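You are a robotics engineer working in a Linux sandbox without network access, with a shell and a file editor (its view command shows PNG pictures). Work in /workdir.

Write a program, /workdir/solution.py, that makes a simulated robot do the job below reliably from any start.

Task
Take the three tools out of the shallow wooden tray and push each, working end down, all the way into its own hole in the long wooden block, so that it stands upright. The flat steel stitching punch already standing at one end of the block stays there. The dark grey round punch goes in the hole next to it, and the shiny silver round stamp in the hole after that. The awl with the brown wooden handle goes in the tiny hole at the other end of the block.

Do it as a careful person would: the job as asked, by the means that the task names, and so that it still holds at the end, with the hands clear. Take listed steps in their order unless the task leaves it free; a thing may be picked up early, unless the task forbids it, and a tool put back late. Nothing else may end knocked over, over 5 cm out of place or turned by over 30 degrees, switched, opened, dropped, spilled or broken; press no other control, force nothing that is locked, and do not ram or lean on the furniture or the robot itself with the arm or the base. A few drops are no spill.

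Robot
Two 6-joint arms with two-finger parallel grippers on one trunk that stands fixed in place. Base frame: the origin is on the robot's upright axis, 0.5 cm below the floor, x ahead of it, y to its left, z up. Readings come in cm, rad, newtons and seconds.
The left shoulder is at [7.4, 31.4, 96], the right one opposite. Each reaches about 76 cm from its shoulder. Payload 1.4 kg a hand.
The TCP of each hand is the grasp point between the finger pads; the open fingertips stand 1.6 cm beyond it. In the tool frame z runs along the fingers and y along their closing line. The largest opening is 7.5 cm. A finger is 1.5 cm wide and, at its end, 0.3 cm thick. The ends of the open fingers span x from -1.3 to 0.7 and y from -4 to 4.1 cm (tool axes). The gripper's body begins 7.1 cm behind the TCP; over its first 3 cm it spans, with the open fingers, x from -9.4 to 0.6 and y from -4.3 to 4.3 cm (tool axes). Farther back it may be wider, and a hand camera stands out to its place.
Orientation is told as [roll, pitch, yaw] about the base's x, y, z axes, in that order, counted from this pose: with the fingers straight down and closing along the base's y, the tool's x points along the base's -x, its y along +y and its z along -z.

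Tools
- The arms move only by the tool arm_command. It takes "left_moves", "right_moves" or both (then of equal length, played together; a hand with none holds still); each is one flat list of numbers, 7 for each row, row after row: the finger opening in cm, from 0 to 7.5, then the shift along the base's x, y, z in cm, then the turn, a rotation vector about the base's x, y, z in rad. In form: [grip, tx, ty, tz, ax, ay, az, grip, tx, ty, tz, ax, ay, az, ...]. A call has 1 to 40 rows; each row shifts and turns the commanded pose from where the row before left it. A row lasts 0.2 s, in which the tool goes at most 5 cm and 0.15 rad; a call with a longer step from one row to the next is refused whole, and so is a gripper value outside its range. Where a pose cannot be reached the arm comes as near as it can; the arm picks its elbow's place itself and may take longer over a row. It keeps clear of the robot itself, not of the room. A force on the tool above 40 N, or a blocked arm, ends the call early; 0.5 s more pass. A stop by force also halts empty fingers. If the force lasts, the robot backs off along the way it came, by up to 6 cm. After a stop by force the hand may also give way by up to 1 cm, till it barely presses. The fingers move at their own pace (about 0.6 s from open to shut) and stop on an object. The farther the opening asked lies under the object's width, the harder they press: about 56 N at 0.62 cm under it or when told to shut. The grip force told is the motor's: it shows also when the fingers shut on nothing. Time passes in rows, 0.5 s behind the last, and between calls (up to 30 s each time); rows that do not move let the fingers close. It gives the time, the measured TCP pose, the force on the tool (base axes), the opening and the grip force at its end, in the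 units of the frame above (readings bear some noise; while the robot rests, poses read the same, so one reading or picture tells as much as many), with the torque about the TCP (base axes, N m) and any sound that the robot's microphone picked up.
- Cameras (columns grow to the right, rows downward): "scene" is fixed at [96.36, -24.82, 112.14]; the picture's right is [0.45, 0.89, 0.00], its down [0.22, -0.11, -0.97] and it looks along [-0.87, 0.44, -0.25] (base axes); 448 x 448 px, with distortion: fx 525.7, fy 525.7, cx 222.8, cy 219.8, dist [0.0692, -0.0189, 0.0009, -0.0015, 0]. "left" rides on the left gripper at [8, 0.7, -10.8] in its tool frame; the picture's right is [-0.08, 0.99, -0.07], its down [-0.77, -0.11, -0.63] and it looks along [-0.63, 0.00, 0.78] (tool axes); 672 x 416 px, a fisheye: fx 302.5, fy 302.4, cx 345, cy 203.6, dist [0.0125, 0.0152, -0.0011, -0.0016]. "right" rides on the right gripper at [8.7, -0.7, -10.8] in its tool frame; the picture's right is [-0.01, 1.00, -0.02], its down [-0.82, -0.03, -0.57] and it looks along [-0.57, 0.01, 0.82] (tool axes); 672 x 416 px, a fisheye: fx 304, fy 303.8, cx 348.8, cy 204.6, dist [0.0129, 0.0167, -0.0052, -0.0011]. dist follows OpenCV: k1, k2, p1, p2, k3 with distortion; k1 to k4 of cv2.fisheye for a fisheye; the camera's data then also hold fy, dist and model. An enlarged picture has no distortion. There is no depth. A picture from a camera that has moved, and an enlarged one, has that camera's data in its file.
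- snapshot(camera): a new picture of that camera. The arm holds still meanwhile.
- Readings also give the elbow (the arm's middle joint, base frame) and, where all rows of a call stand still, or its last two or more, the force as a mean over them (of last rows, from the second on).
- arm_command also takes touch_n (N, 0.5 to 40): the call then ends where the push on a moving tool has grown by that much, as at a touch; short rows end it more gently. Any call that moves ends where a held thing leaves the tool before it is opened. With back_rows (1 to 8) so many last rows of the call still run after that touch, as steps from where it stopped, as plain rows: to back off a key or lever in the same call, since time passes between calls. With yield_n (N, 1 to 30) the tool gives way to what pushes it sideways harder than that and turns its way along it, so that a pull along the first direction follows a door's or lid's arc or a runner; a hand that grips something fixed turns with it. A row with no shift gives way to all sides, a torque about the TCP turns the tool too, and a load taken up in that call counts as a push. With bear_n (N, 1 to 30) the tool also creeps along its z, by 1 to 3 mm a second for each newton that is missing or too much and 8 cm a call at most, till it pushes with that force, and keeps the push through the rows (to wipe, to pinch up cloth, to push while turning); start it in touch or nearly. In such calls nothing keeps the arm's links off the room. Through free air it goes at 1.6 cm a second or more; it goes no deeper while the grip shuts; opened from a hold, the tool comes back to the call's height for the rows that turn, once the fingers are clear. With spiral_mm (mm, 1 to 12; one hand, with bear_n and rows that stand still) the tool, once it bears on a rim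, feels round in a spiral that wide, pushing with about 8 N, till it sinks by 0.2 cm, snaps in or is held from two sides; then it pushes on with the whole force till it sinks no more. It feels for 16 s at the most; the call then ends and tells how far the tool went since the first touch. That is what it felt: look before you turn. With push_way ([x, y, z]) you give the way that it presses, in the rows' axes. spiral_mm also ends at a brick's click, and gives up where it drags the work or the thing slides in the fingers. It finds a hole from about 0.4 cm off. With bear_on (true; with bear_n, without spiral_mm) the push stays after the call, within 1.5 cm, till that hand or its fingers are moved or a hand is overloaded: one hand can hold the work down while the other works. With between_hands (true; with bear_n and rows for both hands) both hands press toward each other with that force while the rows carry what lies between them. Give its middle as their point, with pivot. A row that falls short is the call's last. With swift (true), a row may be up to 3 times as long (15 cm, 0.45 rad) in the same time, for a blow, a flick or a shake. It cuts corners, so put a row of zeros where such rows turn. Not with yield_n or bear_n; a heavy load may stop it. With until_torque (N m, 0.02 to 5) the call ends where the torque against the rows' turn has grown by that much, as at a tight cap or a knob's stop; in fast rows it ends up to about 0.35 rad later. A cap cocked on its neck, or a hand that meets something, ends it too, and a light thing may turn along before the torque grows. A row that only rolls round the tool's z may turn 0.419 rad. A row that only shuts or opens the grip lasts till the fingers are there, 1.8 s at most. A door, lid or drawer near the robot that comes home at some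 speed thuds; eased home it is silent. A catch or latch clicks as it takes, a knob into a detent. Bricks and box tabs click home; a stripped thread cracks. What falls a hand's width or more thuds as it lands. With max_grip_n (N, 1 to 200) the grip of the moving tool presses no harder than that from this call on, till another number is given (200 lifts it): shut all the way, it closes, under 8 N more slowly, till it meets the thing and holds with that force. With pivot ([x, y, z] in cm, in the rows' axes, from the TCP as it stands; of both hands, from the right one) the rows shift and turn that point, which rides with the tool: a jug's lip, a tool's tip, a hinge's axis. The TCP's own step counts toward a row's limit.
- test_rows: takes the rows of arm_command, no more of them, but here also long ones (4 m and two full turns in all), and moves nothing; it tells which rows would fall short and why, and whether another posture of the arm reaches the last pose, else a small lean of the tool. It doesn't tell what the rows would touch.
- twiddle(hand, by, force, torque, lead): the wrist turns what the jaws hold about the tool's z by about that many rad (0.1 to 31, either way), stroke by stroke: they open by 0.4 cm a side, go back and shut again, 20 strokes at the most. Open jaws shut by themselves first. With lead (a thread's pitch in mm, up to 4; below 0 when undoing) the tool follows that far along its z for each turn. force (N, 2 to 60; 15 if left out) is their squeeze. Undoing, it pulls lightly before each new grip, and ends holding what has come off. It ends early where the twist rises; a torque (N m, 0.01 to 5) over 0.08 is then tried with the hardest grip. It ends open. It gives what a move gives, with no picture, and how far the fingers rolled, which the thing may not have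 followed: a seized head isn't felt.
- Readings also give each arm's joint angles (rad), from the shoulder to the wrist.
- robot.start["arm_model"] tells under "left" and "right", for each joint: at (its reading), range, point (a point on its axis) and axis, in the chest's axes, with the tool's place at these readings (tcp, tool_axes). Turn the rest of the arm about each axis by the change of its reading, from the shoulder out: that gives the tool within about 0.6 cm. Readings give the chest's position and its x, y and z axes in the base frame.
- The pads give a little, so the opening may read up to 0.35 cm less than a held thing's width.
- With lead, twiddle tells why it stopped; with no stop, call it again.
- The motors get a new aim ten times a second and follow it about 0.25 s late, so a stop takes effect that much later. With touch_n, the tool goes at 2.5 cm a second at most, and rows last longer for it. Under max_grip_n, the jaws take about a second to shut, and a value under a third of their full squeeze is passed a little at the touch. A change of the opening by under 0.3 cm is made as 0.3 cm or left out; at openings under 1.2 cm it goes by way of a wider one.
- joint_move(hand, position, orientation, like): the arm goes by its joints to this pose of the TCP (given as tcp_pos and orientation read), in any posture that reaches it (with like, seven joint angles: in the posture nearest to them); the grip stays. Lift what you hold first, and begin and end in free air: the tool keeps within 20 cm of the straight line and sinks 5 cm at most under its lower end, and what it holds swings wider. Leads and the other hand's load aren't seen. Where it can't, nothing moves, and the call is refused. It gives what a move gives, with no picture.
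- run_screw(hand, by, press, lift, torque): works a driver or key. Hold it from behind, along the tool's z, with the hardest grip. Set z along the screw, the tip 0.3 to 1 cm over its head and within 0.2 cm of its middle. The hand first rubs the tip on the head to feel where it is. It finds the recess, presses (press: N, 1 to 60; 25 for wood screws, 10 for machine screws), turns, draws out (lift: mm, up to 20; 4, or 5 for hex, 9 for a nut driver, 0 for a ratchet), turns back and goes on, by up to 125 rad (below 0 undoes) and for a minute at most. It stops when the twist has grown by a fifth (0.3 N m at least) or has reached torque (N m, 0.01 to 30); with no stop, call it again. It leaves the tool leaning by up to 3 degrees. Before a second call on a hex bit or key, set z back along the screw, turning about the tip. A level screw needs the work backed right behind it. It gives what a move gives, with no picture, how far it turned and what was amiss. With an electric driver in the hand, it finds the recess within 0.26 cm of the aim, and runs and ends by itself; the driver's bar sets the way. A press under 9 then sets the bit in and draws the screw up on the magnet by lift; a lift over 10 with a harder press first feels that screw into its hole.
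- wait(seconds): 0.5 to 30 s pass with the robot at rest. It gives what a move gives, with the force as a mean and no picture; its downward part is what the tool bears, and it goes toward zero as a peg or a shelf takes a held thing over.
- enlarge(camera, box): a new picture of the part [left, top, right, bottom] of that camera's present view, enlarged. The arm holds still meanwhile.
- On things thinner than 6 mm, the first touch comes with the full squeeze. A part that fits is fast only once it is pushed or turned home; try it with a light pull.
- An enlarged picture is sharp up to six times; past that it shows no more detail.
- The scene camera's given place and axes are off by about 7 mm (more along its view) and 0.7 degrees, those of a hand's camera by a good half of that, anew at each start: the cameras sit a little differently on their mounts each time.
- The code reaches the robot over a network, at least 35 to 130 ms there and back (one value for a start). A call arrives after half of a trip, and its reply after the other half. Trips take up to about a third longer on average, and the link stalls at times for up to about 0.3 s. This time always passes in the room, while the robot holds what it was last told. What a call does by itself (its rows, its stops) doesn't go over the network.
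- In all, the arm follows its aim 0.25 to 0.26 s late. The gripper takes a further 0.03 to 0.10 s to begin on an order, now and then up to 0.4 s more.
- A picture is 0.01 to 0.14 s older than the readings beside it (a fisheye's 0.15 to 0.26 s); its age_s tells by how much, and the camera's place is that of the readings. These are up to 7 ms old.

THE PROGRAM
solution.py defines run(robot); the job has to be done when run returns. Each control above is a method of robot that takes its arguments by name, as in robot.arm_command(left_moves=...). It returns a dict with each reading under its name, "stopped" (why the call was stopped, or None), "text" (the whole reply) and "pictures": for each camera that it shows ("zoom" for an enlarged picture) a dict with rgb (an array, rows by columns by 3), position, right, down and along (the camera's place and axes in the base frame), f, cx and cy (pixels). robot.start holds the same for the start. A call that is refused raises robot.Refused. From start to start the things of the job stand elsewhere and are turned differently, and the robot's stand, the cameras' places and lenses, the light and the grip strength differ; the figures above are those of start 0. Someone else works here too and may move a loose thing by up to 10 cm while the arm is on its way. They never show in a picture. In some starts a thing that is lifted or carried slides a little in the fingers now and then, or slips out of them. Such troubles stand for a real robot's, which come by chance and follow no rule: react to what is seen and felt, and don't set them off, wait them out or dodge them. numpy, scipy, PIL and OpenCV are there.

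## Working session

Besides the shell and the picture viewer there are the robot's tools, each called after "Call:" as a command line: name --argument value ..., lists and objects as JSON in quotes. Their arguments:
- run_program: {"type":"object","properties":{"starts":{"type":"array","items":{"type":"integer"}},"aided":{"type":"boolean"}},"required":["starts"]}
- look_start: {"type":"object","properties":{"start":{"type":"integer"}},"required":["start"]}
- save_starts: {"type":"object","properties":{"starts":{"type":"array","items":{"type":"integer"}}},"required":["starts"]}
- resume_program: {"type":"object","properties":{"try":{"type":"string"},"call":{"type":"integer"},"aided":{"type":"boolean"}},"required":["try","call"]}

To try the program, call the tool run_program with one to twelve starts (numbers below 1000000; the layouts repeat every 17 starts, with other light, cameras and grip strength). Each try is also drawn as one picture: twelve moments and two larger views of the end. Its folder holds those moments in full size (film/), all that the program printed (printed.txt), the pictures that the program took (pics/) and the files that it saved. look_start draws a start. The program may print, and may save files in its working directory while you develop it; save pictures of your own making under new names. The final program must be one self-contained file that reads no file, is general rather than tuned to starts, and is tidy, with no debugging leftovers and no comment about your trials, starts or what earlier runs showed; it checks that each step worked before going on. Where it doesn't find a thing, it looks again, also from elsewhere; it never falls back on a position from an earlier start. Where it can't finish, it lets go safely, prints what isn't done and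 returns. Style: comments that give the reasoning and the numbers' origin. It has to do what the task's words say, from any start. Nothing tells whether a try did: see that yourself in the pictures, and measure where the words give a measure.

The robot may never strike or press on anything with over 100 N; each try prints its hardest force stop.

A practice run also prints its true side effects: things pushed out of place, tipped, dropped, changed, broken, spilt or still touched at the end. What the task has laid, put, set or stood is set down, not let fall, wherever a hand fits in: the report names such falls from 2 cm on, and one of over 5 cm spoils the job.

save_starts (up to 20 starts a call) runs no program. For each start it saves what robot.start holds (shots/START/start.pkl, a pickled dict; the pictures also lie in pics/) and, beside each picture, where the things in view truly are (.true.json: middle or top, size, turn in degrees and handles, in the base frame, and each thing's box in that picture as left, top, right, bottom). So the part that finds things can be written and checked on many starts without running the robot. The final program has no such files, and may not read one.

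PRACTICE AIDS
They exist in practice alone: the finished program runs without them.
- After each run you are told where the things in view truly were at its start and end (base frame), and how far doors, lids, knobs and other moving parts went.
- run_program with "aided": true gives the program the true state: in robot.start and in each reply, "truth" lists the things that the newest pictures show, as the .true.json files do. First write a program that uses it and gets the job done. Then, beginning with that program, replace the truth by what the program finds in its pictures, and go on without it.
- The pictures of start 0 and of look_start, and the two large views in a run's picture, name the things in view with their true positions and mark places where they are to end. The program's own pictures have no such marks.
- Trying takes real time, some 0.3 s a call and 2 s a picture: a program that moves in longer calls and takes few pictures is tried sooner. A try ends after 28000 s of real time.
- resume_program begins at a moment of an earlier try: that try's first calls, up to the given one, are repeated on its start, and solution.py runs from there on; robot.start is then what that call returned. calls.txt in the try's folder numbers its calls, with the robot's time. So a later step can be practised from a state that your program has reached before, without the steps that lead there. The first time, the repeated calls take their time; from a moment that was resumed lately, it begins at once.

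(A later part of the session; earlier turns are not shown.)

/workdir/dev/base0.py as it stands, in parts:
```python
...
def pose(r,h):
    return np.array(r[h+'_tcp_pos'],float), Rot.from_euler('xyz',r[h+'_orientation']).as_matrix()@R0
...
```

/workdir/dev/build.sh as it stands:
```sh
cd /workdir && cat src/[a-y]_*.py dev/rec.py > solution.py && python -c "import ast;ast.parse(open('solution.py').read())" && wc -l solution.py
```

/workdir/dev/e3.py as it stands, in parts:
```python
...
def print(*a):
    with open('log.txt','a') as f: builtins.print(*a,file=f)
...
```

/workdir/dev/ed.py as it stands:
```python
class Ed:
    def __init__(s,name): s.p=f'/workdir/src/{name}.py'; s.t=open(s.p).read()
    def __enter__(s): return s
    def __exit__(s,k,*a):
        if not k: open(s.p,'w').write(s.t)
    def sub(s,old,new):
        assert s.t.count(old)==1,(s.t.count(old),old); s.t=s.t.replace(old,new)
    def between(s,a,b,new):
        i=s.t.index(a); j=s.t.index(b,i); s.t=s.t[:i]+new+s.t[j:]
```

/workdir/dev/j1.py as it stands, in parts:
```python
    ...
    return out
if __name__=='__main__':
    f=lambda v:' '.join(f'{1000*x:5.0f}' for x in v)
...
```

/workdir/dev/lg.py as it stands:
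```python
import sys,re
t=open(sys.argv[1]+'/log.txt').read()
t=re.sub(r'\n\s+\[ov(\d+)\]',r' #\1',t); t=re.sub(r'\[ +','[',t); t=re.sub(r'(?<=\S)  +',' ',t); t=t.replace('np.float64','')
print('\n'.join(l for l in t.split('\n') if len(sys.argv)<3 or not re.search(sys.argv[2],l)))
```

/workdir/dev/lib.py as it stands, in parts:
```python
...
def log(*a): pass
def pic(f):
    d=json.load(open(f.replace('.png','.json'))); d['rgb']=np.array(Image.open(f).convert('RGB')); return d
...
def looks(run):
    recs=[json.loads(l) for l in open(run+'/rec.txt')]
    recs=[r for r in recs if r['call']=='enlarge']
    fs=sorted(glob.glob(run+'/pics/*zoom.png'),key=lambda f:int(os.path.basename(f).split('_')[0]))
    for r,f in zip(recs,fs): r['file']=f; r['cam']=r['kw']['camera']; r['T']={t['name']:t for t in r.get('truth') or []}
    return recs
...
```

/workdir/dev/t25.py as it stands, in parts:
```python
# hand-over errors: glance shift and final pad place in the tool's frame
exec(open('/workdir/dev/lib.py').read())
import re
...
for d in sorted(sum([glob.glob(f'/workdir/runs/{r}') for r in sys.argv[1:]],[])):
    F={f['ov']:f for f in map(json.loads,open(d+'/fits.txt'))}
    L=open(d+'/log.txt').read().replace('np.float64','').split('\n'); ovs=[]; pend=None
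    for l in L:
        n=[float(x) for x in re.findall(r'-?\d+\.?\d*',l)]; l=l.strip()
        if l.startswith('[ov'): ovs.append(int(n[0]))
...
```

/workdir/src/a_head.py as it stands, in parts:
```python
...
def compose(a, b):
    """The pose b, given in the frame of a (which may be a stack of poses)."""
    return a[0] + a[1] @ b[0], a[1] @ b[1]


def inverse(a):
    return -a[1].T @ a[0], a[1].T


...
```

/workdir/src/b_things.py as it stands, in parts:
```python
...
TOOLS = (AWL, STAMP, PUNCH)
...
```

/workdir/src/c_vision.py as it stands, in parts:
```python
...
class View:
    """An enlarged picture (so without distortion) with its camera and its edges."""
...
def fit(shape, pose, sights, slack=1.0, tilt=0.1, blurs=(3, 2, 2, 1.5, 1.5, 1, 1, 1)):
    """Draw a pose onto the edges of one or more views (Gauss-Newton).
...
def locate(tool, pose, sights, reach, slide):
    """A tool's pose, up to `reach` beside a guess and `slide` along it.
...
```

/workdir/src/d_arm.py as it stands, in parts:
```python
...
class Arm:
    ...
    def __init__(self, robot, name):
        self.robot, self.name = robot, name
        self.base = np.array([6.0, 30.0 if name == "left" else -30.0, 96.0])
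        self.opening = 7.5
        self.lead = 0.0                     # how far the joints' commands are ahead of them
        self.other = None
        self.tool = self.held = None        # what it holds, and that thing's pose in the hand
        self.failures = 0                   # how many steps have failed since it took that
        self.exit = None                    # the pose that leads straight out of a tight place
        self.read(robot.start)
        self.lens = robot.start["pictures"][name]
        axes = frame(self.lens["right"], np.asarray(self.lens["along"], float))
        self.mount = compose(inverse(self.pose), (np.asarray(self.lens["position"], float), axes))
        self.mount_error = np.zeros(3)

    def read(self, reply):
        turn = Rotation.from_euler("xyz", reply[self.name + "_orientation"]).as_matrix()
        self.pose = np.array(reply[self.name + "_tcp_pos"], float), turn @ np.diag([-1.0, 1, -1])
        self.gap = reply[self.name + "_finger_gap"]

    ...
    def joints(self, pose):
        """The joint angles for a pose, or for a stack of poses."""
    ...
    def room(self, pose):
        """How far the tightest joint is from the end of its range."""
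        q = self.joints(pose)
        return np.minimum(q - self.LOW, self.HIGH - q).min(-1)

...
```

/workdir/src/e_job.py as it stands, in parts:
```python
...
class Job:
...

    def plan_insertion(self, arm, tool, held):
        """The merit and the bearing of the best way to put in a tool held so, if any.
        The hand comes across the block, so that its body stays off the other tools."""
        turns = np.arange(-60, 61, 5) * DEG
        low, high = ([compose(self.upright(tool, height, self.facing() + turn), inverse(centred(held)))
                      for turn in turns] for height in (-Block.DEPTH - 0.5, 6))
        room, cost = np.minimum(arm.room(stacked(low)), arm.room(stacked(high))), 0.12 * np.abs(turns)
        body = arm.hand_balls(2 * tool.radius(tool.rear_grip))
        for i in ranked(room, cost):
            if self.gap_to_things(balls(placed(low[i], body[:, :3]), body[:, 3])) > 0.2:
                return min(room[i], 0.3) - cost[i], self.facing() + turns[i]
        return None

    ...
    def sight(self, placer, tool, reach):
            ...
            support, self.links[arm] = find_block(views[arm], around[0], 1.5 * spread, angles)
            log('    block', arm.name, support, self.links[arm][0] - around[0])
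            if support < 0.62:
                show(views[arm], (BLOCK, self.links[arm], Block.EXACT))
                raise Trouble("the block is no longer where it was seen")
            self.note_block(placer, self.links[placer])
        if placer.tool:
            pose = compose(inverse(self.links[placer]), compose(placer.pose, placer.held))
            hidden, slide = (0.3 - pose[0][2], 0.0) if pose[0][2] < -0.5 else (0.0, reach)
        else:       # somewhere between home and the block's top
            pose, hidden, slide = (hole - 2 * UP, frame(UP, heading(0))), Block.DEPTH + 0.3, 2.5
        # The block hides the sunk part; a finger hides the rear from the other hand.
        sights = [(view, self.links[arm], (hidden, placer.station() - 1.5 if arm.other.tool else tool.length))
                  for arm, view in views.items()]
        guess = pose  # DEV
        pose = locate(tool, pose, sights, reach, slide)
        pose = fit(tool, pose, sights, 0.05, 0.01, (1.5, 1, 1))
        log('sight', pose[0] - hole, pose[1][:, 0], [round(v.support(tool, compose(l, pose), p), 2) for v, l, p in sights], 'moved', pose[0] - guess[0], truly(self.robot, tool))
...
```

View /workdir/dev/m.png

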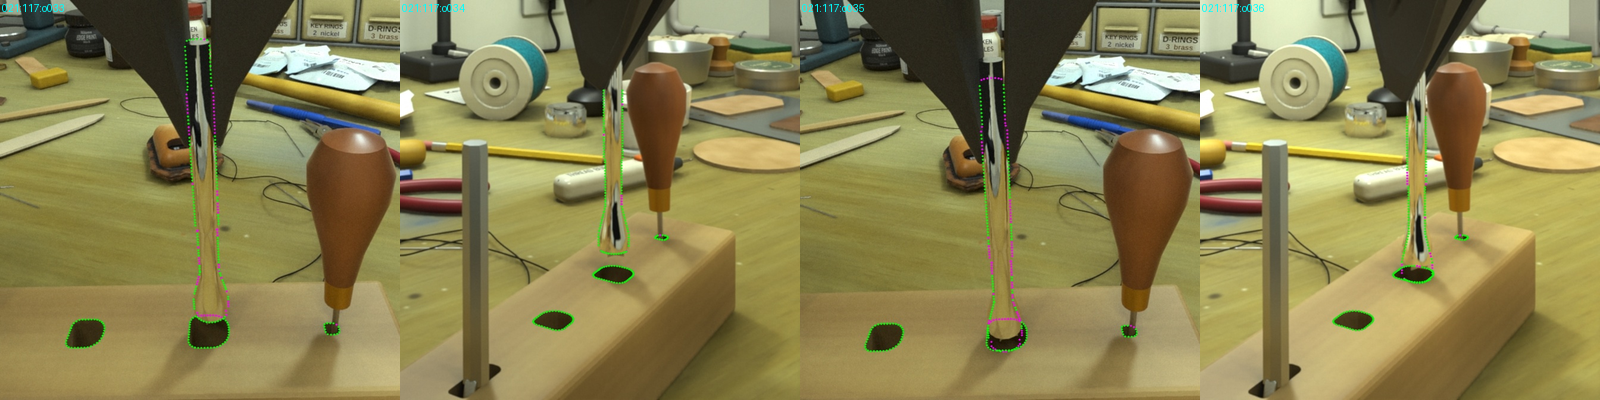

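```bash
cd /workdir && cat > dev/t30.py <<'E'
exec(open('/workdir/dev/lib.py').read())
import re
from multiprocessing import Pool
T={t.name:t for t in TOOLS}
def one(run):
    L=looks(run); F={d['ov']:d for d in map(json.loads,open(run+'/fits.txt'))}
    lines=open(run+'/log.txt').read().replace('np.float64','').split('\n'); out=[]; pads=[]
    for i,l in enumerate(lines):
        if 'insertion' in l: pads=[]; grp=[]; out.append(grp)
        if l.startswith('sight') and 'pad' in lines[i+3]:
            ovs=[int(re.findall(r'\d+',lines[i+k])[0]) for k in (1,2)]
            pad=float(re.findall(r'-?\d+\.?\d*',lines[i+3])[0])
            S=[]
            for o in ovs:
                d=F[o]; r=L[d['look']-2+len(S)]; p=pic(r['file']); v=View(p,np.array(d['eye'])-p['position'])
                (n,a,b,part),(_,c,e,_)=d['items']; link=(np.array(c),np.array(e)); pose=compose(inverse(link),(np.array(a),np.array(b))); S.append((v,link,part))
            tool=T[n]
            if S[0][2][0]>0: grp.append((n,pose[0][2],pad,None)); continue
            S2=[(v,l,(0.01,p[1])) for v,l,p in S]
            p2=fit(tool,locate(tool,pose,S2,1.2,1.2),S2,0.05,0.01,(1.5,1,1))
            grp.append((n,pose[0][2],pad,pad-(p2[0][2]-pose[0][2]),np.abs(p2[0]-pose[0])[:2].max()))
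    return run,out
if __name__=='__main__':
    R=[]
    with Pool(2) as P:
        for run,out in P.imap(one,sorted(glob.glob('/workdir/runs/01[89]_*')+glob.glob('/workdir/runs/021_*'))):
            for g in out:
                if not g: continue
                ref=np.median([x[2] for x in g]+[x[3] for x in g if x[3]])
                for x in g:
                    if x[3]: R.append((x[0],x[1],x[2]-ref,x[3]-ref,x[4]))
                if any(x[3] and max(abs(x[2]-ref),abs(x[3]-ref))>0.25 for x in g): print(run[-12:],g[0][0],[(round(float(x[1]),1),round(float(x[2]-ref),2),x[3] and round(float(x[3]-ref),2)) for x in g])
    for n in T:
        A=np.array([r[1:] for r in R if r[0]==n]); print(n,len(A),'old',np.percentile(np.abs(A[:,1]),[50,90,100]),'new',np.percentile(np.abs(A[:,2]),[50,90,100]),'side',np.percentile(A[:,3],[50,90,100]))
E
time python dev/t30.py
```

```text
018_start205 round stamp [(3.7, -0.0, 0.0), (0.8, -0.04, -0.04), (-0.7, 1.31, 0.0), (-3.8, 1.32, None)]
019_start220 round stamp [(2.4, -0.01, 0.0), (-0.8, 1.17, -0.03), (-4.0, 1.17, None)]
021_start117 round stamp [(3.1, 0.05, 0.05), (0.7, 0.03, 0.02), (0.9, -0.01, -0.01), (-0.2, 0.65, 0.0), (1.3, -0.04, -0.04), (-0.3, 0.68, -0.01), (1.6, -0.0, 0.0), (-0.3, 0.58, -0.03), (1.4, 0.08, 0.15), (0.8, -0.02, -0.02), (-1.2, -0.03, None), (-3.2, -0.0, None)]
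awl 73 old [0.02 0.08 0.15] new [0.03 0.07 0.16] side [0.   0.01 0.02]
round stamp 79 old [0.02 0.08 1.31] new [0.01 0.05 0.15] side [0.   0.01 0.17]
round punch 65 old [0.02 0.05 0.15] new [0.01 0.04 0.06] side [0.   0.   0.01]
real	1m8.754s
user	2m0.065s
sys	0m4.981s
```

```bash
cd /workdir && python - <<'E'
exec(open('dev/ed.py').read())
with Ed('e_job') as e:
    e.sub("""            hidden, slide = (0.3 - pose[0][2], 0.0) if pose[0][2] < -0.5 else (0.0, reach)
""","""            # The very tip is always left out, or the dark hole behind it would pass for it.
            hidden, slide = (0.3 - pose[0][2], 0.0) if pose[0][2] < -0.5 else (0.01, reach)
""")
with Ed('d_arm') as e:
    e.sub('''        """How far the tightest joint is from the end of its range."""
        q = self.joints(pose)
        return np.minimum(q - self.LOW, self.HIGH - q).min(-1)''','''        """How far the tightest joint is from the end of its range. A nearly straight
        elbow counts half, since what is left of its way adds little reach."""
        q = self.joints(pose)
        return np.minimum((q - self.LOW) * [1, 1, 0.5, 1, 1, 1], self.HIGH - q).min(-1)''')
E
sh dev/build.sh
```

```text
1616 solution.py
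```

Call:
run_program --starts '[314,315,316,317,318,319,320,321,322]'

```text
start 314: the program ran to its end; ended at 572 s after 214 calls; force stops 0; side effects: none; picture: runs/022_start314/film.png
truly, at the start (base frame, cm): round hole punch middle [50.5, 1.6, 81.3], turned -77.0 degrees; round hole punch hole top [50.4, -26.5, 81.0], turned -77.0 degrees; star stamp middle [51.9, -3.9, 81.3], turned -77.0 degrees; star stamp hole top [51.6, -31.1, 81.0], turned -77.0 degrees; scratch awl middle [53.0, -6.3, 82.0], turned 147.0 degrees; awl hole top [52.7, -35.8, 81.0], turned -77.0 degrees; stitching punch middle [49.3, -21.8, 86.5], turned 103.0 degrees; tool block middle [51.0, -28.8, 82.2], turned -77.0 degrees; waxed thread middle [62.9, -42.1, 80.3]; finished work tray middle [52.5, -3.0, 81.4], turned -77.0 degrees
truly, at the end (base frame, cm): round hole punch middle [50.6, -26.5, 86.0], turned -84.0 degrees; round hole punch hole top [50.5, -26.5, 81.0], turned -77.0 degrees; star stamp middle [51.7, -31.0, 86.3], turned -95.0 degrees; star stamp hole top [51.6, -31.1, 81.0], turned -77.0 degrees; scratch awl middle [53.1, -35.7, 86.8], turned 103.0 degrees; awl hole top [52.7, -35.8, 81.0], turned -77.0 degrees; stitching punch middle [49.4, -21.8, 86.5], turned 103.0 degrees; tool block middle [51.0, -28.8, 82.2], turned -77.0 degrees; spare harness needle middle [62.5, -29.6, 80.3], turned -149.0 degrees; spare harness needle middle [62.4, -28.8, 80.3], turned -134.0 degrees; waxed thread middle [62.9, -42.1, 80.3]; spare harness needle middle [60.5, -21.7, 80.3], turned -118.0 degrees; broken needle point middle [63.9, -24.9, 80.3], turned -49.0 degrees; car key fob unlock button middle [69.7, -34.8, 81.8], slid to -0.0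 (shut 0.0, open 0.1); finished work tray middle [50.6, -3.4, 81.4], turned -76.0 degrees; car key fob lock button middle [70.3, -36.0, 81.8], slid to -0.0 (shut 0.0, open 0.1)
truly, parts that move: thread burner button slides from 0 (shut) to 2 (open) mm: -0 at the start, -0 to -0 on the way, -0 at the end; car key fob unlock button slides from 0 (shut) to 1 (open) mm: -0 at the start, -0 to -0 on the way, -0 at the end; car key fob lock button slides from 0 (shut) to 1 (open) mm: -0 at the start, -0 to -0 on the way, -0 at the end; clamp screw turns from 0 (shut) to 720 (open) degrees: 0 at the start, 0 to 0 on the way, 0 at the end; clamp jaw slides from 0 (shut) to 8 (open) mm: 0 at the start, 0 to 0 on the way, 0 at the end
two looks at the round stamp do not agree
the round punch has slipped out of the fingers

start 315: the program ran to its end; ended at 574 s after 207 calls; force stops 0; side effects: none; picture: runs/022_start315/film.png
truly, at the start (base frame, cm): round hole punch middle [45.2, 4.9, 80.4], turned -105.0 degrees; round hole punch hole top [46.4, -24.2, 80.1], turned -73.0 degrees; star stamp middle [43.7, -0.9, 80.4], turned -104.0 degrees; star stamp hole top [47.8, -28.7, 80.1], turned -73.0 degrees; scratch awl middle [43.8, -4.6, 81.1], turned 21.0 degrees; awl hole top [49.2, -33.3, 80.1], turned -73.0 degrees; stitching punch middle [44.9, -19.6, 85.6], turned 107.0 degrees; tool block middle [47.1, -26.5, 81.3], turned -73.0 degrees; finished work tray middle [44.8, -1.4, 80.5], turned -105.0 degrees; spare harness needle middle [57.9, -23.8, 79.3], turned -83.0 degrees; thread burner middle [55.4, -49.4, 80.1], turned -20.0 degrees; thread burner button middle [56.7, -49.8, 81.0], slid to -0.0 (shut 0.0, open 0.2);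 waxed thread middle [64.5, -37.9, 79.7]; leather key fob holder middle [68.0, -28.6, 80.5], turned -147.0 degrees; car key fob middle [68.2, -28.4, 80.2], turned -147.0 degrees; opened needle packet middle [63.3, -6.2, 79.4], its own corners [[59.5, -3.1, 79.3], [60.6, -10.2, 79.3], [67.1, -9.3, 79.3], [66.1, -2.2, 79.3]], 100% lying open
truly, at the end (base frame, cm): round hole punch middle [46.5, -24.2, 85.1], turned -149.0 degrees; round hole punch hole top [46.4, -24.2, 80.1], turned -73.0 degrees; star stamp middle [48.0, -28.9, 85.3], turned -161.0 degrees; star stamp hole top [47.8, -28.7, 80.1], turned -73.0 degrees; scratch awl middle [49.7, -33.6, 85.8], turned 120.0 degrees; awl hole top [49.2, -33.3, 80.1], turned -73.0 degrees; stitching punch middle [45.0, -19.6, 85.6], turned 107.0 degrees; tool block middle [47.1, -26.5, 81.3], turned -73.0 degrees; thread burner middle [55.4, -49.4, 80.1], turned -20.0 degrees; thread burner button middle [56.7, -49.8, 81.0], slid to -0.0 (shut 0.0, open 0.2); spare harness needle middle [55.6, -22.4, 79.3], turned -117.0 degrees; spare harness needle middle [57.9, -23.8, 79.3], turned -83.0 degrees; waxed thread middle [64.5, -37.9, 79.7]; harness needle middle [64.8, -40.0, 79.4], turned 46.0 degrees; car key fob unlock button middle [66.3, -28.8, 80.9], slid to -0.0 (shut 0.0, open 0.1); car key fob lock button middle [67.0, -30.0, 80.9], slid to -0.0 (shut 0.0, open 0.1)
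truly, parts that move: thread burner button slides from 0 (shut) to 2 (open) mm: -0 at the start, -0 to -0 on the way, -0 at the end; car key fob unlock button slides from 0 (shut) to 1 (open) mm: -0 at the start, -0 to -0 on the way, -0 at the end; car key fob lock button slides from 0 (shut) to 1 (open) mm: -0 at the start, -0 to -0 on the way, -0 at the end; clamp screw turns from 0 (shut) to 720 (open) degrees: 0 at the start, 0 to 0 on the way, 0 at the end; clamp jaw slides from 0 (shut) to 8 (open) mm: 0 at the start, 0 to 0 on the way, 0 at the end
the right hand got no firm hold of the awl

start 316: the program ran to its end; ended at 474 s after 185 calls; force stops 0; side effects: none; picture: runs/022_start316/film.png
truly, at the start (base frame, cm): round hole punch middle [50.4, 27.8, 81.3], turned -103.0 degrees; round hole punch hole top [53.1, -3.5, 80.9], turned -102.0 degrees; star stamp middle [49.0, 21.8, 81.3], turned -103.0 degrees; star stamp hole top [52.1, -8.2, 80.9], turned -102.0 degrees; scratch awl middle [49.1, 18.0, 82.0], turned 155.0 degrees; awl hole top [51.1, -12.9, 80.9], turned -102.0 degrees; stitching punch middle [54.1, 1.2, 86.5], turned -102.0 degrees; tool block middle [52.6, -5.9, 82.2], turned -102.0 degrees; finished work tray middle [50.1, 21.4, 81.5], turned -103.0 degrees
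truly, at the end (base frame, cm): round hole punch middle [53.2, -3.5, 86.0], turned -155.0 degrees; round hole punch hole top [53.1, -3.5, 80.9], turned -102.0 degrees; star stamp middle [52.3, -8.2, 86.2], turned 25.0 degrees; star stamp hole top [52.1, -8.2, 80.9], turned -102.0 degrees; scratch awl middle [51.3, -13.0, 86.7], turned 120.0 degrees; awl hole top [51.2, -12.9, 80.9], turned -102.0 degrees; stitching punch middle [54.1, 1.2, 86.5], turned -102.0 degrees; finished work tray middle [50.0, 21.3, 81.5], turned -103.0 degrees; spare harness needle middle [62.1, -24.7, 80.2], turned -58.0 degrees; waxed thread middle [64.1, -42.5, 80.3]; spare harness needle middle [64.6, -29.1, 80.2], turned -90.0 degrees; tool block middle [52.6, -5.9, 82.2], turned -102.0 degrees; thread burner middle [62.8, -57.6, 81.0], turned -81.0 degrees; broken needle point middle [65.6, -21.4, 80.2], turned -118.0 degrees; car key fob lock button middle [69.8, -35.3, 81.8], slid to -0.0 (shut 0.0, open 0.1); spare harness needle middle [67.8, -27.1, 80.2], turned -115.0 degrees
truly, parts that move: car key fob unlock button slides from 0 (shut) to 1 (open) mm: -0 at the start, -0 to -0 on the way, -0 at the end; clamp screw turns from 0 (shut) to 720 (open) degrees: 0 at the start, 0 to 0 on the way, 0 at the end; clamp jaw slides from 0 (shut) to 8 (open) mm: 0 at the start, 0 to 0 on the way, 0 at the end; car key fob lock button slides from 0 (shut) to 1 (open) mm: -0 at the start, -0 to -0 on the way, -0 at the end; red key loop ring turns from -140 (shut) to 140 (open) degrees: -0 at the start, -0 to -0 on the way, -0 at the end; red key loop rivet slides from 0 (shut) to 2 (open) mm: 0 at the start, 0 to 0 on the way, 0 at the end

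start 317: the program ran to its end; ended at 490 s after 182 calls; force stops 0; side effects: none; picture: runs/022_start317/film.png
truly, at the start (base frame, cm): round hole punch middle [42.9, 8.2, 80.9], turned -82.0 degrees; round hole punch hole top [46.3, -23.3, 80.6], turned -73.0 degrees; star stamp middle [44.1, 1.6, 80.9], turned -82.0 degrees; star stamp hole top [47.6, -27.9, 80.6], turned -73.0 degrees; scratch awl middle [45.1, -1.0, 81.6], turned 142.0 degrees; awl hole top [49.0, -32.5, 80.6], turned -73.0 degrees; stitching punch middle [44.9, -18.7, 86.1], turned 107.0 degrees; tool block middle [47.0, -25.6, 81.8], turned -73.0 degrees; finished work tray middle [44.9, 2.5, 81.0], turned -82.0 degrees; punching pad middle [64.7, 35.4, 83.2], turned -86.0 degrees; granite slab middle [64.7, 35.4, 81.3], turned -83.0 degrees; opened needle packet middle [63.2, -7.7, 79.9], its own corners [[59.3, -4.7, 79.8], [60.5, -11.8, 79.8], [67.0, -10.7, 79.8], [65.9, -3.6, 79.8]], 100% lying open; bone folder middle [67.4, -15.3, 80.1], turned -23.0 degrees; clamp screw middle [64.0, 0.0, 88.3], turned to 0.0 degrees (shut 0.0, open 720.0); leather key fob holder middle [68.4, -30.0, 81.0], turned -146.0 degrees; waxed thread middle [64.7, -41.2, 79.9]
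truly, at the end (base frame, cm): round hole punch middle [46.4, -23.2, 85.6], turned -123.0 degrees; round hole punch hole top [46.3, -23.3, 80.6], turned -73.0 degrees; star stamp middle [47.8, -27.9, 85.9], turned -139.0 degrees; star stamp hole top [47.7, -27.9, 80.6], turned -73.0 degrees; scratch awl middle [49.4, -32.5, 86.4], turned 110.0 degrees; awl hole top [49.0, -32.5, 80.6], turned -73.0 degrees; stitching punch middle [44.9, -18.7, 86.1], turned 107.0 degrees; tool block middle [47.0, -25.6, 81.8], turned -73.0 degrees; spare harness needle middle [59.4, -27.2, 79.9], turned -137.0 degrees; broken needle point middle [56.5, -19.3, 79.9], turned -95.0 degrees; punching pad middle [64.7, 35.4, 83.2], turned -86.0 degrees; granite slab middle [64.7, 35.4, 81.3], turned -83.0 degrees; spare harness needle middle [62.5, -26.3, 79.9], turned -119.0 degrees; waxed thread middle [64.7, -41.2, 79.9]; car key fob unlock button middle [66.7, -30.3, 81.4], slid to -0.0 (shut 0.0, open 0.1); leather offcut middle [60.3, 16.9, 80.0], turned 10.0 degrees
truly, parts that move: clamp screw turns from 0 (shut) to 720 (open) degrees: 0 at the start, 0 to 0 on the way, 0 at the end; car key fob unlock button slides from 0 (shut) to 1 (open) mm: -0 at the start, -0 to -0 on the way, -0 at the end; clamp jaw slides from 0 (shut) to 8 (open) mm: 0 at the start, 0 to 0 on the way, 0 at the end; car key fob lock button slides from 0 (shut) to 1 (open) mm: -0 at the start, -0 to -0 on the way, -0 at the end

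start 318: the program ran to its end; ended at 518 s after 210 calls; force stops 0; side effects: none; picture: runs/022_start318/film.png
truly, at the start (base frame, cm): round hole punch middle [48.8, 22.1, 80.4], turned -73.0 degrees; round hole punch hole top [57.0, -6.5, 80.1], turned -67.0 degrees; star stamp middle [50.6, 17.2, 80.4], turned -73.0 degrees; star stamp hole top [58.9, -10.9, 80.1], turned -67.0 degrees; scratch awl middle [51.8, 14.5, 81.1], turned 150.0 degrees; awl hole top [60.8, -15.3, 80.1], turned -67.0 degrees; stitching punch middle [55.2, -2.1, 85.6], turned -69.0 degrees; tool block middle [58.0, -8.7, 81.3], turned -67.0 degrees; spare harness needle middle [67.1, -16.4, 79.4], turned -70.0 degrees; finished work tray middle [51.1, 17.7, 80.5], turned -73.0 degrees; broken needle point middle [68.8, -17.3, 79.4], turned -64.0 degrees
truly, at the end (base frame, cm): round hole punch middle [57.2, -6.4, 85.1], turned -46.0 degrees; round hole punch hole top [57.1, -6.5, 80.1], turned -66.0 degrees; star stamp middle [59.2, -10.9, 85.4], turned -119.0 degrees; star stamp hole top [59.0, -10.9, 80.1], turned -66.0 degrees; scratch awl middle [61.1, -15.2, 85.9], turned 123.0 degrees; awl hole top [61.0, -15.3, 80.1], turned -66.0 degrees; stitching punch middle [55.2, -2.1, 85.6], turned -69.0 degrees; finished work tray middle [51.0, 17.9, 80.5], turned -74.0 degrees; tool block middle [58.1, -8.7, 81.3], turned -66.0 degrees
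truly, parts that move: clamp screw turns from 0 (shut) to 720 (open) degrees: 0 at the start, 0 to 0 on the way, 0 at the end; car key fob unlock button slides from 0 (shut) to 1 (open) mm: -0 at the start, -0 to -0 on the way, -0 at the end; clamp jaw slides from 0 (shut) to 8 (open) mm: 0 at the start, 0 to 0 on the way, 0 at the end; car key fob lock button slides from 0 (shut) to 1 (open) mm: -0 at the start, -0 to -0 on the way, -0 at the end
the round punch has slipped out of the fingers

start 319: the program ran to its end; ended at 486 s after 193 calls; force stops 0; side effects: none; picture: runs/022_start319/film.png
truly, at the start (base frame, cm): round hole punch middle [41.2, 37.7, 82.1], turned -72.0 degrees; round hole punch hole top [48.0, 7.2, 81.8], turned -89.0 degrees; star stamp middle [43.1, 31.8, 82.1], turned -72.0 degrees; star stamp hole top [48.1, 2.4, 81.8], turned -89.0 degrees; scratch awl middle [45.1, 28.6, 82.8], turned -174.0 degrees; awl hole top [48.1, -2.4, 81.8], turned -89.0 degrees; stitching punch middle [47.9, 12.0, 87.3], turned -75.0 degrees; tool block middle [48.0, 4.8, 83.0], turned -89.0 degrees; finished work tray middle [44.2, 32.0, 82.3], turned -72.0 degrees; spare harness needle middle [60.1, -15.4, 81.1], turned -59.0 degrees; spare harness needle middle [60.9, -13.7, 81.1], turned -46.0 degrees; clamp screw middle [64.7, 12.0, 89.5], turned to 0.0 degrees (shut 0.0, open 720.0); opened needle packet middle [64.3, 4.3, 81.1], its own corners [[60.3, 7.1, 81.0], [61.9, 0.0, 81.0], [68.3, 1.5, 81.0], [66.8, 8.5, 81.0]], 100% lying open; clamp jaw middle [64.1, 19.8, 89.6], slid to 0.0 (shut 0.0, open 0.8)
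truly, at the end (base frame, cm): round hole punch middle [48.1, 7.3, 86.8], turned 40.0 degrees; round hole punch hole top [48.0, 7.2, 81.8], turned -89.0 degrees; star stamp middle [48.2, 2.6, 87.0], turned 33.0 degrees; star stamp hole top [48.1, 2.4, 81.8], turned -89.0 degrees; scratch awl middle [48.4, -2.3, 87.5], turned 130.0 degrees; awl hole top [48.2, -2.4, 81.8], turned -89.0 degrees; stitching punch middle [47.9, 12.0, 87.3], turned -75.0 degrees; finished work tray middle [44.3, 32.0, 82.3], turned -72.0 degrees; clamp jaw middle [64.1, 19.8, 89.6], slid to 0.0 (shut 0.0, open 0.8); thread burner middle [65.7, -42.2, 81.8], turned -73.0 degrees; tool block middle [48.0, 4.8, 83.0], turned -89.0 degrees; spare harness needle middle [60.1, -15.4, 81.1], turned -59.0 degrees; leather offcut middle [66.9, 29.9, 81.1], turned 87.0 degrees; waxed thread middle [65.9, -25.0, 81.0]; punching pad middle [67.9, 47.7, 84.2], turned -87.0 degrees; clamp screw middle [64.7, 12.0, 89.5], turned to 0.0 degrees (shut 0.0, open 720.0)
truly, parts that move: clamp screw turns from 0 (shut) to 720 (open) degrees: 0 at the start, 0 to 0 on the way, 0 at the end; clamp jaw slides from 0 (shut) to 8 (open) mm: 0 at the start, 0 to 0 on the way, 0 at the end; thread burner button slides from 0 (shut) to 2 (open) mm: -0 at the start, -0 to -0 on the way, -0 at the end; car key fob unlock button slides from 0 (shut) to 1 (open) mm: -0 at the start, -0 to -0 on the way, -0 at the end; car key fob lock button slides from 0 (shut) to 1 (open) mm: -0 at the start, -0 to -0 on the way, -0 at the end

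start 320: the program ran to its end; ended at 435 s after 176 calls; force stops 0; side effects: none; picture: runs/022_start320/film.png
truly, at the start (base frame, cm): round hole punch middle [46.9, 24.2, 81.1], turned -78.0 degrees; round hole punch hole top [53.5, -4.4, 80.8], turned -85.0 degrees; star stamp middle [48.1, 18.1, 81.1], turned -78.0 degrees; star stamp hole top [54.0, -9.2, 80.8], turned -85.0 degrees; scratch awl middle [49.8, 14.7, 81.8], turned 180.0 degrees; awl hole top [54.5, -14.0, 80.8], turned -85.0 degrees; stitching punch middle [53.1, 0.3, 86.3], turned -99.0 degrees; tool block middle [53.8, -6.8, 82.0], turned -85.0 degrees; finished work tray middle [49.3, 18.2, 81.3], turned -78.0 degrees; spare harness needle middle [62.9, -7.6, 80.1], turned -111.0 degrees; broken needle point middle [63.0, -5.0, 80.1], turned -113.0 degrees; spare harness needle middle [62.6, -16.0, 80.1], turned -75.0 degrees; spare harness needle middle [66.2, -14.5, 80.1], turned -84.0 degrees
truly, at the end (base frame, cm): round hole punch middle [53.7, -4.4, 85.8], turned 38.0 degrees; round hole punch hole top [53.6, -4.4, 80.8], turned -84.0 degrees; star stamp middle [54.1, -9.2, 86.1], turned 39.0 degrees; star stamp hole top [54.0, -9.2, 80.8], turned -84.0 degrees; scratch awl middle [54.7, -13.9, 86.6], turned 109.0 degrees; awl hole top [54.5, -14.0, 80.8], turned -84.0 degrees; stitching punch middle [53.1, 0.3, 86.3], turned -99.0 degrees; finished work tray middle [49.2, 18.3, 81.3], turned -78.0 degrees; leather offcut middle [63.5, 26.6, 80.2], turned 1.0 degrees; tool block middle [53.8, -6.8, 82.0], turned -84.0 degrees; thread burner middle [68.8, -40.0, 80.9], turned -22.0 degrees; spare harness needle middle [62.6, -16.0, 80.1],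 turned -75.0 degrees; thread burner button middle [70.0, -40.5, 81.8], slid to -0.0 (shut 0.0, open 0.2); clamp jaw middle [68.8, 17.4, 88.7], slid to 0.0 (shut 0.0, open 0.8)
truly, parts that move: clamp jaw slides from 0 (shut) to 8 (open) mm: 0 at the start, 0 to 0 on the way, 0 at the end; thread burner button slides from 0 (shut) to 2 (open) mm: -0 at the start, -0 to -0 on the way, -0 at the end; clamp screw turns from 0 (shut) to 720 (open) degrees: 0 at the start, 0 to 0 on the way, 0 at the end; car key fob lock button slides from 0 (shut) to 1 (open) mm: -0 at the start, -0 to -0 on the way, -0 at the end; car key fob unlock button slides from 0 (shut) to 1 (open) mm: -0 at the start, -0 to -0 on the way, -0 at the end

start 321: the program ran to its end; ended at 525 s after 191 calls; force stops 0; side effects: none; picture: runs/022_start321/film.png
truly, at the start (base frame, cm): round hole punch middle [47.1, 4.7, 80.8], turned -101.0 degrees; round hole punch hole top [51.3, -26.7, 80.5], turned -67.0 degrees; star stamp middle [46.1, -1.2, 80.8], turned -101.0 degrees; star stamp hole top [53.2, -31.1, 80.5], turned -67.0 degrees; scratch awl middle [46.4, -4.8, 81.5], turned 25.0 degrees; awl hole top [55.0, -35.5, 80.5], turned -67.0 degrees; stitching punch middle [49.5, -22.3, 86.0], turned 127.0 degrees; tool block middle [52.2, -28.9, 81.7], turned -67.0 degrees; finished work tray middle [47.1, -1.6, 80.9], turned -101.0 degrees; waxed thread middle [67.3, -30.7, 79.9]; leather offcut middle [65.9, 26.1, 79.8], turned 4.0 degrees; clamp jaw middle [65.8, 17.6, 88.3], slid to 0.0 (shut 0.0, open 0.8); punching pad middle [69.7, 45.5, 83.2], turned -88.0 degrees; granite slab middle [69.7, 45.5, 81.2], turned -85.0 degrees
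truly, at the end (base frame, cm): round hole punch middle [51.5, -26.7, 85.5], turned -133.0 degrees; round hole punch hole top [51.3, -26.7, 80.5], turned -67.0 degrees; star stamp middle [53.3, -31.2, 85.7], turned -85.0 degrees; star stamp hole top [53.2, -31.1, 80.5], turned -67.0 degrees; scratch awl middle [55.4, -35.5, 86.2], turned 100.0 degrees; awl hole top [55.0, -35.5, 80.5], turned -67.0 degrees; stitching punch middle [49.5, -22.3, 86.0], turned 127.0 degrees; tool block middle [52.2, -28.9, 81.7], turned -67.0 degrees; clamp jaw middle [65.8, 17.6, 88.3], slid to 0.0 (shut 0.0, open 0.8); leather offcut middle [65.9, 26.1, 79.8], turned 4.0 degrees; waxed thread middle [67.3, -30.7, 79.9]; punching pad middle [69.7, 45.5, 83.2], turned -88.0 degrees; granite slab middle [69.7, 45.5, 81.2], turned -85.0 degrees; finished work tray middle [46.6, -1.4, 80.9], turned -100.0 degrees; harness needle middle [69.5, -30.1, 79.7], turned 54.0 degrees
truly, parts that move: clamp jaw slides from 0 (shut) to 8 (open) mm: 0 at the start, 0 to 0 on the way, 0 at the end; car key fob unlock button slides from 0 (shut) to 1 (open) mm: -0 at the start, -0 to -0 on the way, -0 at the end; clamp screw turns from 0 (shut) to 720 (open) degrees: 0 at the start, 0 to 0 on the way, 0 at the end; car key fob lock button slides from 0 (shut) to 1 (open) mm: -0 at the start, -0 to -0 on the way, -0 at the end; thread burner button slides from 0 (shut) to 2 (open) mm: -0 at the start, -0 to -0 on the way, -0 at the end; pliers handle turns from 11 (shut) to 0 (open) degrees: 11 at the start, 11 to 11 on the way, 11 at the end
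the round stamp is not where it was expected

start 322: the program ran to its end; ended at 651 s after 247 calls; force stops 0; side effects: none; picture: runs/022_start322/film.png
truly, at the start (base frame, cm): round hole punch middle [44.9, 4.0, 80.6], turned -96.0 degrees; round hole punch hole top [46.5, -23.2, 80.3], turned -88.0 degrees; star stamp middle [44.5, -1.6, 80.6], turned -96.0 degrees; star stamp hole top [46.7, -28.0, 80.3], turned -88.0 degrees; scratch awl middle [44.7, -4.3, 81.3], turned 128.0 degrees; awl hole top [46.8, -32.8, 80.3], turned -88.0 degrees; stitching punch middle [46.3, -18.4, 85.8], turned 92.0 degrees; tool block middle [46.6, -25.6, 81.5], turned -88.0 degrees; spare harness needle middle [54.3, -23.2, 79.6], turned -43.0 degrees; spare harness needle middle [56.8, -19.1, 79.6], turned -116.0 degrees; spare harness needle middle [58.5, -26.8, 79.6], turned -82.0 degrees; finished work tray middle [45.3, -1.0, 80.7], turned -96.0 degrees; waxed thread middle [58.4, -40.5, 79.6]; thread burner middle [53.4, -52.0, 80.4], turned -55.0 degrees; broken needle point middle [58.0, -15.4, 79.6], turned -107.0 degrees; thread burner button middle [54.2, -53.1, 81.3], slid to -0.0 (shut 0.0, open 0.2)
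truly, at the end (base frame, cm): round hole punch middle [46.6, -23.2, 85.4], turned 145.0 degrees; round hole punch hole top [46.5, -23.2, 80.3], turned -88.0 degrees; star stamp middle [46.8, -28.0, 85.6], turned -176.0 degrees; star stamp hole top [46.7, -28.0, 80.3], turned -88.0 degrees; scratch awl middle [47.1, -32.8, 86.1], turned 96.0 degrees; awl hole top [46.9, -32.8, 80.3], turned -88.0 degrees; stitching punch middle [46.3, -18.4, 85.8], turned 92.0 degrees; tool block middle [46.6, -25.6, 81.5], turned -88.0 degrees; spare harness needle middle [54.3, -23.2, 79.6], turned -43.0 degrees; thread burner middle [53.4, -52.0, 80.4], turned -55.0 degrees; waxed thread middle [58.4, -40.5, 79.6]; spare harness needle middle [58.5, -26.8, 79.6], turned -82.0 degrees; thread burner button middle [54.2, -53.1, 81.3], slid to -0.0 (shut 0.0, open 0.2); spare harness needle middle [56.8, -19.1, 79.6], turned -116.0 degrees; broken needle point middle [58.0, -15.4, 79.6], turned -107.0 degrees; car key fob unlock button middle [65.5, -32.9, 81.1], slid to -0.0 (shut 0.0, open 0.1)
truly, parts that move: thread burner button slides from 0 (shut) to 2 (open) mm: -0 at the start, -0 to -0 on the way, -0 at the end; car key fob unlock button slides from 0 (shut) to 1 (open) mm: -0 at the start, -0 to -0 on the way, -0 at the end; clamp screw turns from 0 (shut) to 720 (open) degrees: 0 at the start, 0 to 0 on the way, 0 at the end; clamp jaw slides from 0 (shut) to 8 (open) mm: 0 at the start, 0 to 0 on the way, 0 at the end; car key fob lock button slides from 0 (shut) to 1 (open) mm: -0 at the start, -0 to -0 on the way, -0 at the end
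two looks at the awl do not agree
the right hand got no firm hold of the awl
the round punch has slipped out of the fingers
```

```bash
cd /workdir; python dev/st.py 022 | cut -c1-330; python dev/lg.py runs/022_start314 'block |sight|pad|steer|posts' | cut -c1-200 | grep -v "^measure\|^glance" | head -70
```

```text
022_start314 cal ['0.86', '0.79'] ["END 571.9 ['round punch', 'round stamp', 'awl']"]
    awl   M.77+.6 M.70 G.78 d-0.2 L1.30 M.96+1.1 G.93 R2.74 hiP | S0.61 B0.97 z-3.2 lean3
    stamp M.96+.4 M.84 G.91 d-0.9 L0.64 M.82+.6 G.91 <<92 two looks at stamp do not agree>> M1.03+.8 G.89 R0.67 hihiP | S0.70 B0.86 z-3.2 lean0
    punch M1.15+.7 M1.06 G1.11 d-0.5 L0.91 {slip} <<154 punch slipped out of fingers>> M1.17+.7 M1.12 G1.07 d-0.4 L0.91 M1.06+1.1 G1.04 R0.91 hhiP I.97 I.76 I.75 | S0.82 B0.84 z-3.2 lean0
022_start315 cal ['0.82', '0.8'] ["END 573.9 ['round stamp', 'awl', 'round punch']"]
    awl   M.91+1.3 M1.12 G1.15 d-0.2 L1.29 M.78+.8 G.85 R0.00 <<41 right hand got no firm hold of awl>> M.77+.7 G.84 R2.71 hhiP | S0.64 B0.97 z-3.3 lean8
    stamp M1.04-.3 M1.01 G1.10 d-0.4 L0.63 M.82+.7 M.99 G.99 R0.66 hiP | S0.77 B0.88 z-3.2 lean0
    punch M1.27+.7 M1.27 G1.19 d-0.5 L0.92 M1.06+1.0 M1.21 G1.27 R0.92 hhiP I.71 I.74 I.98 | S0.86 B0.84 z-3.2 lean1
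022_start316 cal ['0.71', '0.86'] ["END 474.1 ['round punch', 'round stamp', 'awl']"]
    awl   M.88+1.1 M.83 G.80 d-0.3 L1.13 M.78+.6 G.70 R2.70 hhiP | S0.65 B0.98 z-3.2 lean2
    stamp M1.02+.5 M1.12 G1.08 d-0.4 L0.66 M.80+.6 G.82 R0.65 hhiP | S0.78 B0.87 z-3.2 lean1
    punch M1.11+.7 M1.16 G1.18 d0.1 L0.90 M1.23+.8 G1.29 R0.90 hhhiP I.95 I.85 I.77 | S0.89 B0.85 z-3.2 lean1
022_start317 cal ['0.81', '0.85'] ["END 490.2 ['round stamp', 'awl', 'round punch']"]
    awl   M.94+.9 M.92 G.89 d0.1 L1.28 M.89+1.0 G.87 R2.74 hhiP | S0.67 B0.98 z-3.2 lean4
    stamp M1.09+.4 M1.05 G1.02 d-0.6 L0.64 M1.14+1.0 G1.04 R0.69 hhiP | S0.76 B0.87 z-3.2 lean0
    punch M1.22+.8 M1.29 G1.25 d-0.6 L0.91 M1.02+.7 G1.05 R0.92 hhiP I.79 I.59 I.99 | S0.90 B0.86 z-3.2 lean1
022_start318 cal ['0.81', '0.86'] ["END 518.1 ['round stamp', 'awl', 'round punch']"]
    awl   M.87+.8 M.89 G1.00 d-0.1 L1.29 M.96+.9 G.88 R2.73 hhiP | S0.60 B0.97 z-3.2 lean1
    stamp M1.01+.5 M1.09 G1.05 d-0.6 L0.66 M1.22+1.0 G1.15 R0.66 hhhhhhiP | S0.71 B0.82 z-3.2 lean0
    punch M1.19+.6 M1.28 G1.24 d-0.7 L0.91 {slip} <<152 punch slipped out of fingers>> M1.14+.4 M1.20 G1.24 d-0.4 L0.91 M1.11+1.1 G1.05 R0.91 hiP I.78 I.82 I.95 | S0.86 B0.84 z-3.2 lean1
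022_start319 cal ['0.7', '0.76'] ["END 485.9 ['round punch', 'round stamp', 'awl']"]
    awl   M.94+1.3 M.95 G.96 d-0.4 L1.14 M.85+.6 G.67 R2.70 hhiP | S0.66 B0.97 z-3.1 lean2
    stamp M1.22+.7 M1.20 G1.27 d-0.3 L0.66 M.88+.6 G.82 R0.68 hhhhiP | S0.74 B0.88 z-3.2 lean1
    punch M1.20+.6 M1.21 G1.13 d-0.3 L0.90 M.87+.9 G.98 R0.90 hhiP I.97 I.79 I.68 | S0.88 B0.83 z-3.1 lean1
022_start320 cal ['0.7', '0.86'] ["END 435.3 ['round stamp', 'awl', 'round punch']"]
    awl   M.83+1.2 M.76 G1.06 d-0.4 L1.34 M.92+.9 G1.01 R2.70 hhiP | S0.66 B0.97 z-3.1 lean2
    stamp M1.03+.3 M1.11 G1.17 d-0.6 L0.65 M.82+.7 G.88 R0.67 hiP | S0.71 B0.87 z-3.2 lean1
    punch M1.21+.6 M1.19 G1.20 d-0.6 L0.92 M.86+.7 G.86 R0.91 hhiP I.89 I.81 I.98 | S0.88 B0.85 z-3.2 lean1
022_start321 cal ['0.74', '0.87'] ["END 524.7 ['round stamp', 'awl', 'round punch']"]
    awl   M.91+1.0 M1.11 G1.14 d-0.3 L1.29 M.89+1.1 G.84 R2.70 hiP | S0.67 B0.97 z-3.2 lean6
    stamp M1.00+.3 <<74 stamp not expected>> M1.02+.3 M1.05 G1.05 d-0.6 L0.65 M1.08+.7 G1.04 R0.66 hhhiP | S0.81 B0.87 z-3.1 lean0
    punch M1.25+.7 M1.24 G1.24 d-0.5 L0.92 M1.17+1.0 G1.21 R0.94 hiP I.84 I.80 I.98 | S0.90 B0.86 z-3.2 lean0
022_start322 cal ['0.86', '0.74'] ["END 650.7 ['round punch', 'round stamp', 'awl']"]
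    awl   M.90+1.1 M.91 G.79 d0.1 L1.30 M.71+.5 M.76 G.86 <<44 two looks at awl do not agree>> M.89+1.2 G.94 R0.00 <<57 right hand got no firm hold of awl>> M.85+1.1 G.95 R2.74 hhhiP | S0.65 B0.98 z-3.3 lean2
    stamp M1.10+.7 M1.02 G.91 d-1.1 L0.62 M.92+.8 M1.04 G1.03 R0.66 hhiP | S0.67 B0.85 z-3.2 lean0
    punch M1.04+.7 M1.23 G.98 d-0.5 L0.91 {slip} <<181 punch slipped out of fingers>> M1.05+.4 M1.21 G1.13 d-0.8 L0.91 M1.08+.9 M1.23 G1.23 R0.90 hhiP I.97 I.74 I.60 | S0.84 B0.84 z-3.2 lean0
  travel left 0 0 15.1 15.19 12.19 7
calibrate 0.86 [-0.3 0.43 -0.16]
  travel right 0 0 16.62 15.86 12.86 8
calibrate 0.79 [-0.03 -0.13 0.08]
===== awl 4.6
  travel right 0 0 15.71 18.16 12.85 14
block? [48. -13. 80.] 0.94 [51.71 -28.23 83.34] [0.01 0. 1. ]
  travel left 0 0 15.17 13.57 10.57 14
    lying awl
  travel left 0 0 13.68 17.17 11.24 8
    lying awl
  travel right 0 0 14.57 15.86 11.2 14
  travel left 0 0 17.28 17.17 14.17 13
    lying awl ((1.0), array([52.2, -6.6, 82.5]))
  grasp left 5.1 (1, 35) 0 0.35
  examine left -30 45 0.14
  travel left 0 0 17.11 8.62 5.62 9
    lying awl ((0.98), array([53.9, -6.6, 82.2]))
  travel left 0 0 8.72 10.51 6.0 4
  grasp left 5.1 (1, 35) 0 0.31
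  travel left 0 0 11.72 3.66 0.66 8
  grasp left 5.1 (1, 35) 0 0.31
down [-0.5 0.05 -0.23] [-7.2, 5.7, 1.2]
  take left 1.3 [-5.3, 4.6, 0.5] [2.9, 0.2, 1.6]
  handover [52.61 1.65 91.57] [0.22 -0.84 0.5 ] 0.48 1.44 6 [-0.43 0.68 1.36 0.21 -0.76 0.5 ] [0.18 0.62 1.53 0.1 0.85 0.71]
  travel left 0 0 2.91 7.5 0.36 15
  travel right 0 0 15.82 6.37 3.37 17
  take right 2.74 [4.5, -2.4, -0.8] [-6.2, -0.9, -0.5]
  travel left 0 0 2.35 15.38 0.43 24
  travel right 0 0 7.29 6.15 3.15 17
block? [51.93 -28.18 79.45] 0.98 [51.5 -28.37 83.99] [0.02 -0.01 1. ]
  insertion right 0.3 0.0 9.79
  travel right 2 0 6.21 3.47 0.47 17
  observer (50, 20, 44)
  travel left 0 0 15.08 8.16 5.16 36
===== round stamp 159.6
  travel left 0 0 8.83 15.47 5.95 36
  travel right 1 0 2.49 12.34 0.6 21
    lying round stamp ((0.93), array([53.7, -2. , 79.4])) ((0.87), array([53.6, -2. , 79.4]))
  grasp left 3.5 (-1, -25) -15 0.3
  examine left -45 45 0.26
  travel right 0 0 12.5 16.28 7.96 18
  travel left 0 0 15.39 6.18 3.18 24
    lying round stamp ((0.91), array([52.8, -4.3, 80.9])) ((0.88), array([53.4, -6.1, 78.7]))
  travel left 0 0 6.04 4.11 1.11 5
  grasp left 3.5 (-1, -25) -15 0.27
  travel left 0 0 9.4 5.44 2.44 15
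  grasp left 3.5 (-1, -25) -15 0.24
down [-0.8 -0.61 -0.91] [-3.8, 3.2, 4.2]
  take left 0.64 [-5.7, 3.5, 2.9] [2.3, 0.9, 2.3]
  handover [58.45 -1.45 93.06] [-0.87 -0. 0.5 ] 0.44 2.09 0 [-0.26 0.86 1.27 0.17 -0.92 -1.37] [0.64 0.31 2.14 -0.59 -0.02 -1.05]
  travel left 0 0 1.2 7.28 0.15 20
  travel right 0 1 16.06 5.09 1.47 37
TROUBLE 92 258.5 two looks at the round stamp do not agree
  handover [58.45 -0.09 93.06] [-0.87 -0. 0.5 ] 0.44 2.09 0 [-0.24 0.85 1.29 0.19 -0.94 -1.34] [0.67 0.33 2.1 -0.58 -0.05 -1.04]
  travel right 0 0 2.71 16.54 0.23 30
  travel left 0 0 7.7 7.28 4.28 3
  travel right 0 0 16.35 4.52 1.52 30
  take right 0.67 [4.1, -1.0, -0.2] [-3.1, -3.2, -1.3]
  travel left 0 0 3.24 15.71 0.42 23
  travel right 0 0 8.96 5.5 2.09 30
block? [51.08 -28.99 80.69] 0.96 [51.48 -28.39 83.86] [0.02 -0.01 1. ]
  insertion right 0.3 0.0 8.85
  travel right 2 0 6.07 2.24 0.3 16
  observer (50, 25, 44)
  travel left 0 0 15.39 8.13 5.13 33
===== round punch 359.6
  travel left 0 0 8.61 15.41 5.74 32
  travel right 0 0 1.25 12.29 0.34 13
    lying round punch ((1.2), array([50.9, 3.3, 80.4])) ((1.01), array([50.7, 3.3, 80.4]))
```

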